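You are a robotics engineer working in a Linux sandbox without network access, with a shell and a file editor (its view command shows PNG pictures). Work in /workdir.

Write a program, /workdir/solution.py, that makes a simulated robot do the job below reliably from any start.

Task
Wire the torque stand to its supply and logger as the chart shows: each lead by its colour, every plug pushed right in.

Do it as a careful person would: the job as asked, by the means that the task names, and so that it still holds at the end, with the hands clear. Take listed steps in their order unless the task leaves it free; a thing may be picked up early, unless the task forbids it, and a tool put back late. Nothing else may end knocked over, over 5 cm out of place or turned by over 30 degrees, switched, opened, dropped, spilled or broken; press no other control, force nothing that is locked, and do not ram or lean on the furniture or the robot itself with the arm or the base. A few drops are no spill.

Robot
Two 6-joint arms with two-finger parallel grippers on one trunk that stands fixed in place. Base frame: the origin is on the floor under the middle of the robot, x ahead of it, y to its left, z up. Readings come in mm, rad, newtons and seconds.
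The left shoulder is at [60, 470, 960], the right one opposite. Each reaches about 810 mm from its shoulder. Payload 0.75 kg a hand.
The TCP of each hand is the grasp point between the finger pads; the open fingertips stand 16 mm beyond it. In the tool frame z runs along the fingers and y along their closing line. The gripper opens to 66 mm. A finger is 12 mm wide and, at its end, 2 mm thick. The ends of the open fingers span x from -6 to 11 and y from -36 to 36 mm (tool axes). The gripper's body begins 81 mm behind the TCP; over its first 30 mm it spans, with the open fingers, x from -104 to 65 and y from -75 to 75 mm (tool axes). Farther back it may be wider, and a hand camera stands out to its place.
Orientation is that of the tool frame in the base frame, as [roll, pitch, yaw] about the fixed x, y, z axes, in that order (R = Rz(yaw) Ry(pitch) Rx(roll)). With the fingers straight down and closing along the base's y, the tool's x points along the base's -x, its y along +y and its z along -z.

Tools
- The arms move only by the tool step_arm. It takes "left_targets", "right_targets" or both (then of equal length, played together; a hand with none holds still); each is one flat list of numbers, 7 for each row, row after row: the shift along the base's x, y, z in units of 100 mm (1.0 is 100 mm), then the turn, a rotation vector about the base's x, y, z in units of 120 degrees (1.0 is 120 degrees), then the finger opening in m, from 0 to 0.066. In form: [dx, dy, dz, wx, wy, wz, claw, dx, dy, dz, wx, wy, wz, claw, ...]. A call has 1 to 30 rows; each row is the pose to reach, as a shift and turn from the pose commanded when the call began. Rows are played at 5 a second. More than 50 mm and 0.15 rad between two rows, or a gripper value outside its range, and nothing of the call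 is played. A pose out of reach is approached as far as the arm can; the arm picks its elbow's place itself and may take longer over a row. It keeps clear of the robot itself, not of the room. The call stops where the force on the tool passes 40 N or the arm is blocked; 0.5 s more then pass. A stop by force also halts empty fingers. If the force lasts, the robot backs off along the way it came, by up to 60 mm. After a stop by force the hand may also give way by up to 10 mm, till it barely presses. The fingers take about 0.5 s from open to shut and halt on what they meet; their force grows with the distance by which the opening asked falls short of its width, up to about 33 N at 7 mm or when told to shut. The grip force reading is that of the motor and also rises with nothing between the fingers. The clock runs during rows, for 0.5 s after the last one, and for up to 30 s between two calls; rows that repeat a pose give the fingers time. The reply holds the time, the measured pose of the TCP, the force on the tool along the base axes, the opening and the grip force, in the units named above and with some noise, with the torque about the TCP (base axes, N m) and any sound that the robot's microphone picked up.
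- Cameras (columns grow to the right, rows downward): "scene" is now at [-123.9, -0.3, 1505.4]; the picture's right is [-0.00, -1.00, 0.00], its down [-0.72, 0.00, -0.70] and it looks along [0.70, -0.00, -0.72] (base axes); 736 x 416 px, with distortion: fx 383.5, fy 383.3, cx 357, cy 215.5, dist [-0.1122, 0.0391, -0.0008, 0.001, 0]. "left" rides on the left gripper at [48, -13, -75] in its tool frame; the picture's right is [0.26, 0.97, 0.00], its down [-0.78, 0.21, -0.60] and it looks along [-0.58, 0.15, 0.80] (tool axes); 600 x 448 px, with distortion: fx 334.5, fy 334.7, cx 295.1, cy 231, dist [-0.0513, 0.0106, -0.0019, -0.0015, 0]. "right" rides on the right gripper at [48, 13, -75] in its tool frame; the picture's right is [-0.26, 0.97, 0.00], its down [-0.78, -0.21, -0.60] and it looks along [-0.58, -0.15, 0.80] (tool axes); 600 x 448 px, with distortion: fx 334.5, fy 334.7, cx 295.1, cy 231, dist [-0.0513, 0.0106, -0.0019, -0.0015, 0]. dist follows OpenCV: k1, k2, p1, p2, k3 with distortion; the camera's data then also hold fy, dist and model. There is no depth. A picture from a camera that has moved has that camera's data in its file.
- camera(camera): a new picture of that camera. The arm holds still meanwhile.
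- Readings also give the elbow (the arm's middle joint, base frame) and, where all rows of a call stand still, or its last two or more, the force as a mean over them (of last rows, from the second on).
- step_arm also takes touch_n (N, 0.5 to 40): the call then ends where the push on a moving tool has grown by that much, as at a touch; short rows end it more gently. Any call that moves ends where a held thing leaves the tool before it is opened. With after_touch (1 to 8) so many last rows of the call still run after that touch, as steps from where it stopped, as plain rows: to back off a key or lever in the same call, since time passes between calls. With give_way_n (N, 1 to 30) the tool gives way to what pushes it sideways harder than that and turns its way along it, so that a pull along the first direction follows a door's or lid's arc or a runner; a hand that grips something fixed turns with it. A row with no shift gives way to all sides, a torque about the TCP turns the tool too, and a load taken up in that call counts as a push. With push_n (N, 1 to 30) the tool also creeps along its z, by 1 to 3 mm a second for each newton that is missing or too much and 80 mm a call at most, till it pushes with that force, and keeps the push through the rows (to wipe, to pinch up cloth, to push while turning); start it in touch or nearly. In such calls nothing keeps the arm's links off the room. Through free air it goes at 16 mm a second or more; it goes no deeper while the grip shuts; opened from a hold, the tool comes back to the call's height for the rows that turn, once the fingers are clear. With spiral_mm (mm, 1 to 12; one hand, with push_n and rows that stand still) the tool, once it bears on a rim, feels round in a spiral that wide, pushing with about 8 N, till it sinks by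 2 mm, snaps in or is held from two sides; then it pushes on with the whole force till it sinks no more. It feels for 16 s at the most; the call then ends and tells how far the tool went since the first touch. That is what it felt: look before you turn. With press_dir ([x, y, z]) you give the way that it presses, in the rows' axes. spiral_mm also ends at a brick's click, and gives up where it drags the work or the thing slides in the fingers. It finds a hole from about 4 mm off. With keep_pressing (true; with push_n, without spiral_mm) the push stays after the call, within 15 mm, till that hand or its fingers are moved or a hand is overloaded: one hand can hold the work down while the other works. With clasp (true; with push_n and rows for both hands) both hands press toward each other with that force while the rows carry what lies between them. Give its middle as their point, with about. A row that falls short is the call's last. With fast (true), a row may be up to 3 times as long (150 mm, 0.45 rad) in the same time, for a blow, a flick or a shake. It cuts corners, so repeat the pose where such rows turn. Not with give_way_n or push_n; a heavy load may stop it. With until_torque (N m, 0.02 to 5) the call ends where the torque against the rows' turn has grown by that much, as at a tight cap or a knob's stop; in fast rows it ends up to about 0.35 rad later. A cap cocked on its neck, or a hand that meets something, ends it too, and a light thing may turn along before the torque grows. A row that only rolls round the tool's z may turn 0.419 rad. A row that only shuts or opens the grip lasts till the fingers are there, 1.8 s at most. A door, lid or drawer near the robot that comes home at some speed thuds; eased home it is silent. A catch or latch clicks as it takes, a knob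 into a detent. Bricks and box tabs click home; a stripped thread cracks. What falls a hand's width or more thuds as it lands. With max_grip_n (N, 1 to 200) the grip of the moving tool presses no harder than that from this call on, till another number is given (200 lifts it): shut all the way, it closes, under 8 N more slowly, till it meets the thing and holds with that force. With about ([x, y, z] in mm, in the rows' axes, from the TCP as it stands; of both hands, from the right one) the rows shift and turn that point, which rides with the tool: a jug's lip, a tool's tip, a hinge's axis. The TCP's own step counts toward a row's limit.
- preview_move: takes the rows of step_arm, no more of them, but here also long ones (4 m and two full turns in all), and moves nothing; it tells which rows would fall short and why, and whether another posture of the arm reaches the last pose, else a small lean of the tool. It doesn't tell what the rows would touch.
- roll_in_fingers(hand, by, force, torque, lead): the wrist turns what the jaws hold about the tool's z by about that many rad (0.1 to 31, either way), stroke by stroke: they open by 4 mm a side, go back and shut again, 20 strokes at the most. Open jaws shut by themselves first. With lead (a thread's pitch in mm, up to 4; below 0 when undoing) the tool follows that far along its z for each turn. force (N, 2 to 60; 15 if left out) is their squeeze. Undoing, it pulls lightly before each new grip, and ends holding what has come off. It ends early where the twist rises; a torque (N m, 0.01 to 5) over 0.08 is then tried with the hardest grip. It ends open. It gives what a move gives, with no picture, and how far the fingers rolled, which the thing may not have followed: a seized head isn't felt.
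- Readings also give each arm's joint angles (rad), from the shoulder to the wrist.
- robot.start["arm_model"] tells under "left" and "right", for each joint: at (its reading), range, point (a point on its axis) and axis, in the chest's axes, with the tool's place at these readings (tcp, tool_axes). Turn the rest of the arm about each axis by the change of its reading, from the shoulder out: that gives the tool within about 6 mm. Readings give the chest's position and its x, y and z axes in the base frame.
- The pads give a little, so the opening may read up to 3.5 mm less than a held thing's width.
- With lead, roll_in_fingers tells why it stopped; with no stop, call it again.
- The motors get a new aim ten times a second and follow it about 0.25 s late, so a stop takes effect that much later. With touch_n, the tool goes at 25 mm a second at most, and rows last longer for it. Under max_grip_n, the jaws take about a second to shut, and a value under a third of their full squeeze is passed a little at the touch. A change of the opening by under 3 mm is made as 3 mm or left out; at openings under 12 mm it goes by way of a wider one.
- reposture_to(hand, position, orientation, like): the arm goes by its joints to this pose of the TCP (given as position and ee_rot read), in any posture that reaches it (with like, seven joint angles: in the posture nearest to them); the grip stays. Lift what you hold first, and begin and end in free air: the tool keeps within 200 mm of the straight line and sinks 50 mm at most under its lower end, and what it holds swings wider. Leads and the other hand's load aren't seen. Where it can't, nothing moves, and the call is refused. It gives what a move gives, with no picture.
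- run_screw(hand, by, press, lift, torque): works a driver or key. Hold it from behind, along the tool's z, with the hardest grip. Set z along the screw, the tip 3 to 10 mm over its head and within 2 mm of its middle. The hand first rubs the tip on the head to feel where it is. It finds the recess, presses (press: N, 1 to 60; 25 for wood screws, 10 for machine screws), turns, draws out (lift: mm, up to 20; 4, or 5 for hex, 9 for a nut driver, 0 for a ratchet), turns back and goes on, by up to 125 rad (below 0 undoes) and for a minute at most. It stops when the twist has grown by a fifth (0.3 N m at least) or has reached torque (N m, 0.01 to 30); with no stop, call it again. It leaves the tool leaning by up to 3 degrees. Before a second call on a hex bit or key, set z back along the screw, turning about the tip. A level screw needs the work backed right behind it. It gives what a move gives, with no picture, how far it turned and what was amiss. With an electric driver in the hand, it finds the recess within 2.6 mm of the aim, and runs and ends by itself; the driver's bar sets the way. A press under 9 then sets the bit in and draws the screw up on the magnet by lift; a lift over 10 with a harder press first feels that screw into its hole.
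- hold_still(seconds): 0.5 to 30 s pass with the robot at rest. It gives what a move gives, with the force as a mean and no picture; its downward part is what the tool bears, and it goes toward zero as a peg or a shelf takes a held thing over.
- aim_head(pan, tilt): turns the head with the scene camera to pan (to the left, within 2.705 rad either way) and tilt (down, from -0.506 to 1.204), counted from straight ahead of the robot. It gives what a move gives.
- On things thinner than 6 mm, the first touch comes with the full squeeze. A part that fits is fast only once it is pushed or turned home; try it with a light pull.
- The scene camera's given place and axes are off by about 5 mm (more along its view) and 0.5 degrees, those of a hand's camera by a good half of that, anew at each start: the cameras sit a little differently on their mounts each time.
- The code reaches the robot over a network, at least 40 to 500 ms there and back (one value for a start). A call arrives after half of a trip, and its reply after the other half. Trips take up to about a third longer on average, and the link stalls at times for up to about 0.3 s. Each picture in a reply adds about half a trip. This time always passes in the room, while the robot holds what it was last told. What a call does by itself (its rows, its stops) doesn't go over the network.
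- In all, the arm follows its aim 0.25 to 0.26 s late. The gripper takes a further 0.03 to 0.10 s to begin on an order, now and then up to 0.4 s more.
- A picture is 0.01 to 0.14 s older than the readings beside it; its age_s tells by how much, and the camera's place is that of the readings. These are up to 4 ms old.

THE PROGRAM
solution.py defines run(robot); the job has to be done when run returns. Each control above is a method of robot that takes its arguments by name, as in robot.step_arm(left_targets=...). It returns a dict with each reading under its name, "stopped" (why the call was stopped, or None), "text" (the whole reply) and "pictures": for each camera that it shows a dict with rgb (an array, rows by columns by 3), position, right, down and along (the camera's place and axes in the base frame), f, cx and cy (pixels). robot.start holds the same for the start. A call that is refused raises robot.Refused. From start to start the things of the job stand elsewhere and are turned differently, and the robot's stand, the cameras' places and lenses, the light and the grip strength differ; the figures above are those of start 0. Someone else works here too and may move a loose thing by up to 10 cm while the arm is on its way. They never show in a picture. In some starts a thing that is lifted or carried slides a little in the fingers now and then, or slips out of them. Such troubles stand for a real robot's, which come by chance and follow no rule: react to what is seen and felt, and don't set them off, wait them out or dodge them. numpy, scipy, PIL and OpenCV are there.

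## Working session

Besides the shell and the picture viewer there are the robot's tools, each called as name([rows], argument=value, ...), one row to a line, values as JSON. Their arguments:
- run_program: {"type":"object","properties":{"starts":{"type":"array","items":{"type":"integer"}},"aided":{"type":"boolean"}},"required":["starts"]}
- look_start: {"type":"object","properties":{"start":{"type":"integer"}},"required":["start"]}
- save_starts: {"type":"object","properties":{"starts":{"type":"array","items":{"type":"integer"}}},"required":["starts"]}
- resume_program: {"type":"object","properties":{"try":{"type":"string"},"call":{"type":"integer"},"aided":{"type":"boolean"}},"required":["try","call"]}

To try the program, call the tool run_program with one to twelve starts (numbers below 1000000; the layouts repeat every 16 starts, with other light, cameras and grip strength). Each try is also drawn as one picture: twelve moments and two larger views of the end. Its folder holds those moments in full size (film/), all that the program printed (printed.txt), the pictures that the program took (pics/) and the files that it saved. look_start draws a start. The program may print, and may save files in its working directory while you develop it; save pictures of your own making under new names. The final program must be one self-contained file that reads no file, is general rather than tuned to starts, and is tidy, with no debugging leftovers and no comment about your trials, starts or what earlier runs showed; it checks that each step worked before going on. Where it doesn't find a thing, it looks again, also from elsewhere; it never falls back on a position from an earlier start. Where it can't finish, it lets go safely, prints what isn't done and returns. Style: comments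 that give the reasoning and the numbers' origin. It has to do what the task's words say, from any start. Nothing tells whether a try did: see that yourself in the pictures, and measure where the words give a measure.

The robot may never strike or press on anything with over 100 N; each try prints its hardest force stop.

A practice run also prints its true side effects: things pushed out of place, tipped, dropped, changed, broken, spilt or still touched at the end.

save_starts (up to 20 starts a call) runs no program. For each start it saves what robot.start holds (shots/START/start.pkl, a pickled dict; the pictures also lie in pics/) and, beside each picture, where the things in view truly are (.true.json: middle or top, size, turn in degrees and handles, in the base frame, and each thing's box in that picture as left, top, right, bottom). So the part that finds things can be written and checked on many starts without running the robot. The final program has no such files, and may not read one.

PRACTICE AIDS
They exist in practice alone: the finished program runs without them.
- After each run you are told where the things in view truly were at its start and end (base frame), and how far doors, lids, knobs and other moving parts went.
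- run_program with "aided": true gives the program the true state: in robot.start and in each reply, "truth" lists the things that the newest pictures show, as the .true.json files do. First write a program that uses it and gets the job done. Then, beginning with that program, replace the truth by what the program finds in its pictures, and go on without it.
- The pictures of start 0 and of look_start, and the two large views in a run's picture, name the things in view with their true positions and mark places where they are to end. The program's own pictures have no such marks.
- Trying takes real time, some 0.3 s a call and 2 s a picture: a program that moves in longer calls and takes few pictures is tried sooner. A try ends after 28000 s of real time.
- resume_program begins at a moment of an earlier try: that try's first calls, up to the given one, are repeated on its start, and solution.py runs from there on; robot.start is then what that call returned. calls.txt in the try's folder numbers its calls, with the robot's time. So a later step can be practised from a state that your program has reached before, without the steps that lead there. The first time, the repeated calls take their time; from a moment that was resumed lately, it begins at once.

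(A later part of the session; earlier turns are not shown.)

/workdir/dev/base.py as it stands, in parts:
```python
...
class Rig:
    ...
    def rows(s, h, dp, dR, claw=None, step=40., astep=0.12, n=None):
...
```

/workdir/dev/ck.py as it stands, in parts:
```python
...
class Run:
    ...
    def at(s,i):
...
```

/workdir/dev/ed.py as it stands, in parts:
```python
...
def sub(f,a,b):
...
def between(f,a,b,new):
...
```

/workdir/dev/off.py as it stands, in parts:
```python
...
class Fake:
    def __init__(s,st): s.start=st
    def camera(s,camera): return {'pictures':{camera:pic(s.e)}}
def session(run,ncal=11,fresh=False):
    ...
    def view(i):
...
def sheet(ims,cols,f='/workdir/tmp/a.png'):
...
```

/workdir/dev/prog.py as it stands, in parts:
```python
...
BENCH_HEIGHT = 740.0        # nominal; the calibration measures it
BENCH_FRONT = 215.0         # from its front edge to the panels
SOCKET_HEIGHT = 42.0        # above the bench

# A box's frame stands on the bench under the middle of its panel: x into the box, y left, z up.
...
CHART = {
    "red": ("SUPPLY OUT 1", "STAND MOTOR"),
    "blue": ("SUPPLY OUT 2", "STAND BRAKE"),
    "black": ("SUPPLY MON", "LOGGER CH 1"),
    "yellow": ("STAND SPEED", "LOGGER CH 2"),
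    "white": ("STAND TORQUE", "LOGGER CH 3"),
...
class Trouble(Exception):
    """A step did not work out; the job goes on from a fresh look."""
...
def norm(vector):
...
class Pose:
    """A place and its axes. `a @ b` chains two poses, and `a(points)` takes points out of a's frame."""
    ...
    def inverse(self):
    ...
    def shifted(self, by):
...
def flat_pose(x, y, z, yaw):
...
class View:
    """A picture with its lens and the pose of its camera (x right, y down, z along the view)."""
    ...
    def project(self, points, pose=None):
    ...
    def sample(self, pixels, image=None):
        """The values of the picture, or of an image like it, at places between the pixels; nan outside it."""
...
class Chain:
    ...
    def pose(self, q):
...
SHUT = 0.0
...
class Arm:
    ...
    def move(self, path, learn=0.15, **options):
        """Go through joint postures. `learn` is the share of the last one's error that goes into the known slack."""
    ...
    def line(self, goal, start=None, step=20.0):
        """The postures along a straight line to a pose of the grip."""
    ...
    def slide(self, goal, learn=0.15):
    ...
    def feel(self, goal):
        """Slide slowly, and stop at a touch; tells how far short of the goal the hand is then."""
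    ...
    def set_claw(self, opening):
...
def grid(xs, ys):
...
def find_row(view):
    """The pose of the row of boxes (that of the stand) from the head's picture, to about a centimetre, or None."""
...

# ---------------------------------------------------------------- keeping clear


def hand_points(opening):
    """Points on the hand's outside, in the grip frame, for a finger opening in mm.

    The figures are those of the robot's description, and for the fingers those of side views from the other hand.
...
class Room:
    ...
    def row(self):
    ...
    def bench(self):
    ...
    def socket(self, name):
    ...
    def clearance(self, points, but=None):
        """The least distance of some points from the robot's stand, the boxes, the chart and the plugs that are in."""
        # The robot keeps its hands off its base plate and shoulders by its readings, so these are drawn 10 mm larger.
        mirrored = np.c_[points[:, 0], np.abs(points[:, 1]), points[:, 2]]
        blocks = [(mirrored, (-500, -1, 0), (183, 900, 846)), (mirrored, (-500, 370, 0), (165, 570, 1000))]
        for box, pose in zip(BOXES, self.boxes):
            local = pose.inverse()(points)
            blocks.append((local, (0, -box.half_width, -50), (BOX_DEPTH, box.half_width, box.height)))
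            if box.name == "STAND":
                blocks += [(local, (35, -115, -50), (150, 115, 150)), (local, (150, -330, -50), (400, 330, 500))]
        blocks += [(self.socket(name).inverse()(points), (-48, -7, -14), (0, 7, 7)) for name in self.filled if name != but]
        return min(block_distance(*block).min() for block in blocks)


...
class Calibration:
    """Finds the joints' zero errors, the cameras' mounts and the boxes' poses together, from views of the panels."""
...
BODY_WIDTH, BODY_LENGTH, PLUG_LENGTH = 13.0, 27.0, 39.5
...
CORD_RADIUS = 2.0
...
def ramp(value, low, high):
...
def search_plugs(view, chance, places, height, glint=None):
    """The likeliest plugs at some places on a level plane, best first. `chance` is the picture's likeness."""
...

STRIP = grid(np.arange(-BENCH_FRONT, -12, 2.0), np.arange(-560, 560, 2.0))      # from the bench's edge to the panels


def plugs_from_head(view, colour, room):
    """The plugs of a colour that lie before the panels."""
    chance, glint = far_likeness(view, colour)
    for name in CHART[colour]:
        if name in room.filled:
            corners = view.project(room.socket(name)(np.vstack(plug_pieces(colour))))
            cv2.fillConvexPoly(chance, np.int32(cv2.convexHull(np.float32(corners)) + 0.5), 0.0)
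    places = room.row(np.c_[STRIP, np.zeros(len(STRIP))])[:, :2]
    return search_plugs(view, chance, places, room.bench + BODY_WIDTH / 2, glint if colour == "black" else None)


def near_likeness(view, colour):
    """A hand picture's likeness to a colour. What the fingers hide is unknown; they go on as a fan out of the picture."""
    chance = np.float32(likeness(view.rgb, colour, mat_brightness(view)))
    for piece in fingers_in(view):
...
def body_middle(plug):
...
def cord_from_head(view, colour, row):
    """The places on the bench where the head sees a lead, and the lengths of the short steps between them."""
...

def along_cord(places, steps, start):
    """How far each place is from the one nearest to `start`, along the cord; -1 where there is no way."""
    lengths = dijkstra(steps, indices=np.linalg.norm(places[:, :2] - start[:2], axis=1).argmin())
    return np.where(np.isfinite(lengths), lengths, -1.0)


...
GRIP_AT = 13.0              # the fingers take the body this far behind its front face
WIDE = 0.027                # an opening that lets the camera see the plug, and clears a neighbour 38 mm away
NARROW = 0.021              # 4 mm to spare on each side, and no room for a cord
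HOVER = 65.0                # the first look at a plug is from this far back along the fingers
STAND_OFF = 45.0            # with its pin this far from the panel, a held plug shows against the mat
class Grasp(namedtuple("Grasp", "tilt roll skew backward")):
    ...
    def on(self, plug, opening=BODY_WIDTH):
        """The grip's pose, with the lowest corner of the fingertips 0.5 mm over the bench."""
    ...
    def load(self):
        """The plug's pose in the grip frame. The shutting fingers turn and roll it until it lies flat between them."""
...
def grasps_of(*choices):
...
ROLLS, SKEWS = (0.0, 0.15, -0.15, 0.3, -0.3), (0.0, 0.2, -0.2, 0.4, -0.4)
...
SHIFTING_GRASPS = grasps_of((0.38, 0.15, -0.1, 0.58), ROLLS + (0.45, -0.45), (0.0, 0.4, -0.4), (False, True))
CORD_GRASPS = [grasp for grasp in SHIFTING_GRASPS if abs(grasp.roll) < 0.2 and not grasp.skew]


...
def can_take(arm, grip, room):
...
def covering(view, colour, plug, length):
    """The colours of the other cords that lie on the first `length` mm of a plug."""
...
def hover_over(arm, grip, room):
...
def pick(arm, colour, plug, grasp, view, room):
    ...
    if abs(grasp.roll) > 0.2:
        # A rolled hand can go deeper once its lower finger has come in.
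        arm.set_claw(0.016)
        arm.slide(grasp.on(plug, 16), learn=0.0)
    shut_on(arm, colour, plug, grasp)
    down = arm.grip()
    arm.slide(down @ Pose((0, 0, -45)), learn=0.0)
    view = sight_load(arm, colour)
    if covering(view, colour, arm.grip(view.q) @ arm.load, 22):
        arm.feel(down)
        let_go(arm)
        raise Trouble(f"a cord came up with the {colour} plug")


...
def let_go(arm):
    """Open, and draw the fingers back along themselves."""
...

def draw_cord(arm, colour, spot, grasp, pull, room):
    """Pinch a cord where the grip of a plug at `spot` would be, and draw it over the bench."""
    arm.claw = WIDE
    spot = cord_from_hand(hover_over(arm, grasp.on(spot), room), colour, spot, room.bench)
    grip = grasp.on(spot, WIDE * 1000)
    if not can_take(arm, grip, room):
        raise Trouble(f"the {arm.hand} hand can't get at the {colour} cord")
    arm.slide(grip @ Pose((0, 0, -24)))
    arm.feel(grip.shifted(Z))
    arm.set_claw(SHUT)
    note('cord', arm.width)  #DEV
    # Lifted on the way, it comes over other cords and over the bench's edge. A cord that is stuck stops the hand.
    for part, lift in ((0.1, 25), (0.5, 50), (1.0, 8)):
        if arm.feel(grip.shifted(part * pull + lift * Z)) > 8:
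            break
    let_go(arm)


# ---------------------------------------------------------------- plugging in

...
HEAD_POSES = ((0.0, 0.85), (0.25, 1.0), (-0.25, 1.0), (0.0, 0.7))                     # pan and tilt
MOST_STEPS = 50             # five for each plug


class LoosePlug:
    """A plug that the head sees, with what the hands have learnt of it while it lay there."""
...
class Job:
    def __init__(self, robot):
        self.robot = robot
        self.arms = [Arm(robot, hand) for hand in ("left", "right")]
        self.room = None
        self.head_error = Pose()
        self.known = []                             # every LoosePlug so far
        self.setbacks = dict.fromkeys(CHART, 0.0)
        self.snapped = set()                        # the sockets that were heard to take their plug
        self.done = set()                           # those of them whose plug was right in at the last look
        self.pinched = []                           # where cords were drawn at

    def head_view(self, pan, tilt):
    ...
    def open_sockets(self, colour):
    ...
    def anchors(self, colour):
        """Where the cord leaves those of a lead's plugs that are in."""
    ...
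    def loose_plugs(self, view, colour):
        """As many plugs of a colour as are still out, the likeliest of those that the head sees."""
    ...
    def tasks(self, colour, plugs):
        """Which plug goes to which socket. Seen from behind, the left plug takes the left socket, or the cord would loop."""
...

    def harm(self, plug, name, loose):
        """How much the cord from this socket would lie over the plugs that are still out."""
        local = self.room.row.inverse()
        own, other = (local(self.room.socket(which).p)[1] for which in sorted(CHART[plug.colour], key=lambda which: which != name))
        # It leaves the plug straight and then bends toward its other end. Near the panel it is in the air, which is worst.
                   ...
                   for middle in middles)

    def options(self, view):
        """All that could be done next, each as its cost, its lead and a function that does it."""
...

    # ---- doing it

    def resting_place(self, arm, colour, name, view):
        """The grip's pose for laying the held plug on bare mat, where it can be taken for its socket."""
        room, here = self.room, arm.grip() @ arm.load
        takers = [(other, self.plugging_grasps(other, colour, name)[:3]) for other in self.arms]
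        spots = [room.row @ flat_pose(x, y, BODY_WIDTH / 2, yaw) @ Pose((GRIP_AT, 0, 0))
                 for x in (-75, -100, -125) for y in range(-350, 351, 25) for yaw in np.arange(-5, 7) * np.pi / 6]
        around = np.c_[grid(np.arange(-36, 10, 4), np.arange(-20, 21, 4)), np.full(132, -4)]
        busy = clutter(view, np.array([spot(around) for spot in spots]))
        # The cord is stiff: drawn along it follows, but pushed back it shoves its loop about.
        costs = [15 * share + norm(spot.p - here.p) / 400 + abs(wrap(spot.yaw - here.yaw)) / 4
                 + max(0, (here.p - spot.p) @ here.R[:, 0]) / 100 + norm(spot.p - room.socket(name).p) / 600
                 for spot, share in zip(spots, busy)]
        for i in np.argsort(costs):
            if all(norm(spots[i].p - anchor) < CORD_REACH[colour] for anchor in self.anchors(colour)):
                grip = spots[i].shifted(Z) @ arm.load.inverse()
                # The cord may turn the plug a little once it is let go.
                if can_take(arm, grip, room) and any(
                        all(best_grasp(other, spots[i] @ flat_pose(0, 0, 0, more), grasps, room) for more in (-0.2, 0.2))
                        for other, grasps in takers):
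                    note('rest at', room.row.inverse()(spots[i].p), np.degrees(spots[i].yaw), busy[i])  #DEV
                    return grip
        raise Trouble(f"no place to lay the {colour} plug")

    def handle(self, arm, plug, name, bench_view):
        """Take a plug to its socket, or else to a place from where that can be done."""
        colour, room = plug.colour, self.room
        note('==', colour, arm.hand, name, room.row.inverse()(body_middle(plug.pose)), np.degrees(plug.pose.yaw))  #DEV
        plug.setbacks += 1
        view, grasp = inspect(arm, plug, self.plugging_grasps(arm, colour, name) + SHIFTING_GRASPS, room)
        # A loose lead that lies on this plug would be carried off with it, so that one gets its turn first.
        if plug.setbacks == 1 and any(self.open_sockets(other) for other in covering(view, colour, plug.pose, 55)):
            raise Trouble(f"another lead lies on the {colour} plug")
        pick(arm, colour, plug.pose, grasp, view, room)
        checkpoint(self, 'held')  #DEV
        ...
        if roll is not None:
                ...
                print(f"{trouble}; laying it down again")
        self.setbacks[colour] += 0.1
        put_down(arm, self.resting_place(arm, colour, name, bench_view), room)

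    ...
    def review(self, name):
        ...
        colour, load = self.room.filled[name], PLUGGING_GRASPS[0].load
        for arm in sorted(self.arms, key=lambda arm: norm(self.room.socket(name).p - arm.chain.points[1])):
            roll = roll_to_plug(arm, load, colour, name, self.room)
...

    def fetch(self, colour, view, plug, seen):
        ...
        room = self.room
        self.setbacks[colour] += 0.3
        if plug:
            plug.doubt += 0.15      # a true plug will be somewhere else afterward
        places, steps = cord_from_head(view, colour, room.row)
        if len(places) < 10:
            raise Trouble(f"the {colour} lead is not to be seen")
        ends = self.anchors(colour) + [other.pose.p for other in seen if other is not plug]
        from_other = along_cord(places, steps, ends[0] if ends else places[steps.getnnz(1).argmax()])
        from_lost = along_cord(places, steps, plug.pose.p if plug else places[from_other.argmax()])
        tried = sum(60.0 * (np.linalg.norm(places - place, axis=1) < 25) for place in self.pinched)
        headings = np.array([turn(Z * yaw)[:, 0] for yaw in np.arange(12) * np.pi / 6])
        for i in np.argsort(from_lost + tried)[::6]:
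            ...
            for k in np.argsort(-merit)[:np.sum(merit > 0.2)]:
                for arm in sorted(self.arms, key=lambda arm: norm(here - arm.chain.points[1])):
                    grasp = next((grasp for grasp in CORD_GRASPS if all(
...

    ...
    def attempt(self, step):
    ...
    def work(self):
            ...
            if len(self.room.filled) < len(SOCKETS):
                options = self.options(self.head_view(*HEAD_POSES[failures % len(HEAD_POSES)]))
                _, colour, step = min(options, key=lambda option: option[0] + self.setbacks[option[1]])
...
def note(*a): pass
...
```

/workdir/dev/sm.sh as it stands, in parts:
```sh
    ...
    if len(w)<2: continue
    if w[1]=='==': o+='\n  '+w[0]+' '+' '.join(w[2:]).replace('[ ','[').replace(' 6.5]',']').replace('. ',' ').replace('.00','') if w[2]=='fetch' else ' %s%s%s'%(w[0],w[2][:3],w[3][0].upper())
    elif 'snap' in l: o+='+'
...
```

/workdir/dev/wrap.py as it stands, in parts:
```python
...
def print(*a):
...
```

```bash
cd /workdir; python3 dev/build.py; cat > dev/u1.py <<'E'
from off import *
ims=[]; rows={}
for s in range(16):
    st=pickle.load(open(f'shots/{s}/start.pkl','rb')); v=View(st['pictures']['scene']); row=find_row(v); rows[s]=(row.p,row.R)
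    k=2.6; xs=np.arange(200,-260,-k); ys=np.arange(850,-850,-k)
    P=np.stack([*np.meshgrid(xs,ys,indexing='ij'),np.full((len(xs),len(ys)),3.)],-1)
    im=np.clip(np.nan_to_num(v.sample(v.project(row(P))))[...,::-1]*1.2,0,255).astype(np.uint8).copy()
    for y in range(-800,801,200): cv2.line(im,(int((850-y)/k),165),(int((850-y)/k),176),(0,255,255))
    cv2.putText(im,f'{s} {row.p[0]:.0f} {row.p[1]:.0f} {np.degrees(row.yaw):.0f}',(3,14),0,.5,(0,255,255),1); ims.append(im)
sheet(ims,2)
E
PYTHONPATH=$PYTHONPATH:dev python3 dev/u1.py
```

```text
(no output)
```

View /workdir/tmp/a.png

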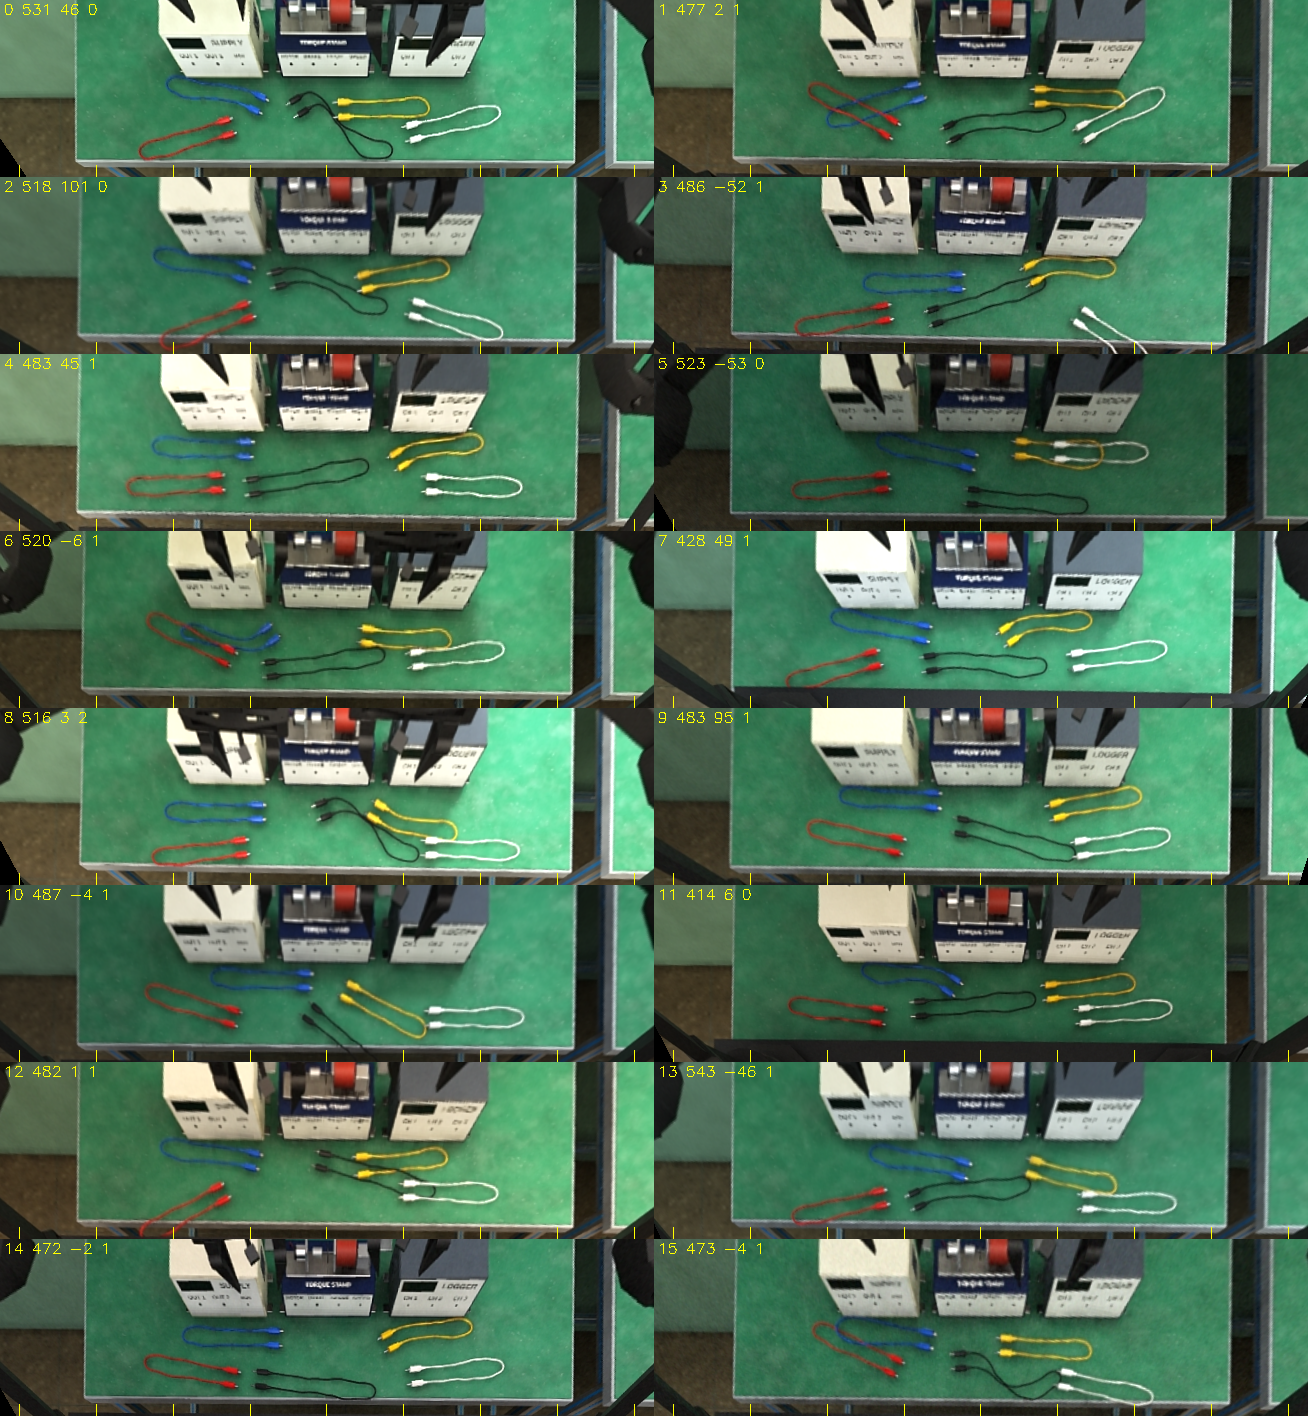

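```bash
cd /workdir; grep -h " cord [0-9]" runs/02*/out.txt | tr '\n' ';'; echo; for r in runs/019* runs/02*; do grep -B2 "STOPPED.*left the tool" $r/out.txt | cut -c1-110 | sed "s|^|$(basename $r) |"; done; cat > dev/u2.py <<'E'
from ck import *
R=Run('024_start7'); job,v=R.at(233)
L=R.L
for run,i in (('024_start7',294),('024_start2',257),('024_start2',579),('024_start3',410)):
    L=Run(run).L; h='left' if 'left_targets' in L[i][1] else 'right'
    print(run,[ (k,L[k][0],np.round(L[k][2].get(h+'_position',0)),L[k][2].get('time'),L[k][2].get(h+'_width')) for k in range(i-4,i+1)])
E
PYTHONPATH=$PYTHONPATH:dev python3 dev/u2.py
```

```text
[542] cord 2.80;[557] cord 2.60;[571] cord 3.20;[591] cord 2.60;[428] cord 0.00;[469] cord 0.00;[491] cord 3.10;[505] cord 0.00;[531] cord 2.70;
019_start0 [1089] shut 11.80 [-12.56  -0.64  -1.3 ]
019_start0 [1091] load [ 0.75 -0.26 -0.36] [ 0.25 -0.28 -0.22] 0.94 1 11.80
019_start0 [1092] STOPPED stopped in row 9 (right hand): the held thing left the tool; the commanded pose is now the meas
019_start8 [127] press 28 [ 6.04 -0.1   3.08] [-27.06  -0.1    0.23] 11.80
019_start8 [128] press 30 [ 5.98 -0.01  3.02] [-27.97  -1.05  -1.28] 11.80
019_start8 [129] STOPPED stopped in row 3 (right hand): the held thing left the tool; the commanded pose is now the measu
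024_start2 [253] down [1.16 0.05 0.47] [ 1.03 -0.68  1.58]
024_start2 [256] shut 12.60
024_start2 [257] STOPPED stopped in row 5 (left hand): the held thing left the tool; the commanded pose is now the measur
024_start2 --
024_start2 [577] down [0.34 0.18 0.02] [-5.39 -5.32  1.91]
024_start2 [578] shut 12.00
024_start2 [579] STOPPED stopped in row 5 (right hand): the held thing left the tool; the commanded pose is now the measu
024_start3 [406] down [ 0.82 -0.31  0.56] [-3.02 -4.13  2.92]
024_start3 [409] shut 11.50
024_start3 [410] STOPPED stopped in row 5 (right hand): the held thing left the tool; the commanded pose is now the measu
024_start7 [291] shut 11.90
024_start7 [293] load [ 1.09 -0.21  1.03] [-0.16  0.36 -0.09] 0.67  11.90
024_start7 [294] STOPPED stopped in row 6 (left hand): the held thing left the tool; the commanded pose is now the measur
024_start7 --
024_start7 [581] slid? 0.22 0.28 [ 2.83 -0.68 -4.82] [-0.21 19.74 -0.08]
024_start7 [581] load [-0.17 -1.29  0.09] [-0.11  0.04  0.41] 0.22  11.90
024_start7 [582] STOPPED stopped in row 4 (right hand): the held thing left the tool; the commanded pose is now the measu
024_start7 [(290, 'step_arm', array([309., 328., 760.]), 506.9, 20.8), (291, 'step_arm', array([310., 327., 760.]), 508.6, 11.9), (292, 'step_arm', array([305., 343., 802.]), 510.8, 11.9), (293, 'camera', np.int64(0), None, None), (294, 'step_arm', array([303., 348., 864.]), 512.5, 0.0)]
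024_start2 [(253, 'step_arm', array([449., 316., 760.]), 513.6, 21.0), (254, 'step_arm', array([449., 316., 760.]), 515.5, 16.0), (255, 'step_arm', array([449., 316., 759.]), 516.9, 16.0), (256, 'step_arm', array([449., 316., 759.]), 518.9, 12.6), (257, 'step_arm', array([440., 333., 800.]), 521.1, 0.0)]
024_start2 [(575, 'step_arm', array([460.,  -1., 783.]), 1093.0, 21.3), (576, 'step_arm', array([459.,   6., 762.]), 1095.8, 21.3), (577, 'step_arm', array([459.,   6., 761.]), 1097.2, 21.3), (578, 'step_arm', array([459.,   7., 761.]), 1099.1, 12.0), (579, 'step_arm', array([456., -10., 804.]), 1101.1, 0.0)]
024_start3 [(406, 'step_arm', array([ 455., -181.,  761.]), 816.9, 23.9), (407, 'step_arm', array([ 455., -180.,  762.]), 818.8, 16.1), (408, 'step_arm', array([ 457., -179.,  761.]), 820.3, 16.1), (409, 'step_arm', array([ 458., -179.,  762.]), 822.5, 11.5), (410, 'step_arm', array([ 434., -182.,  798.]), 824.6, 0.0)]
```

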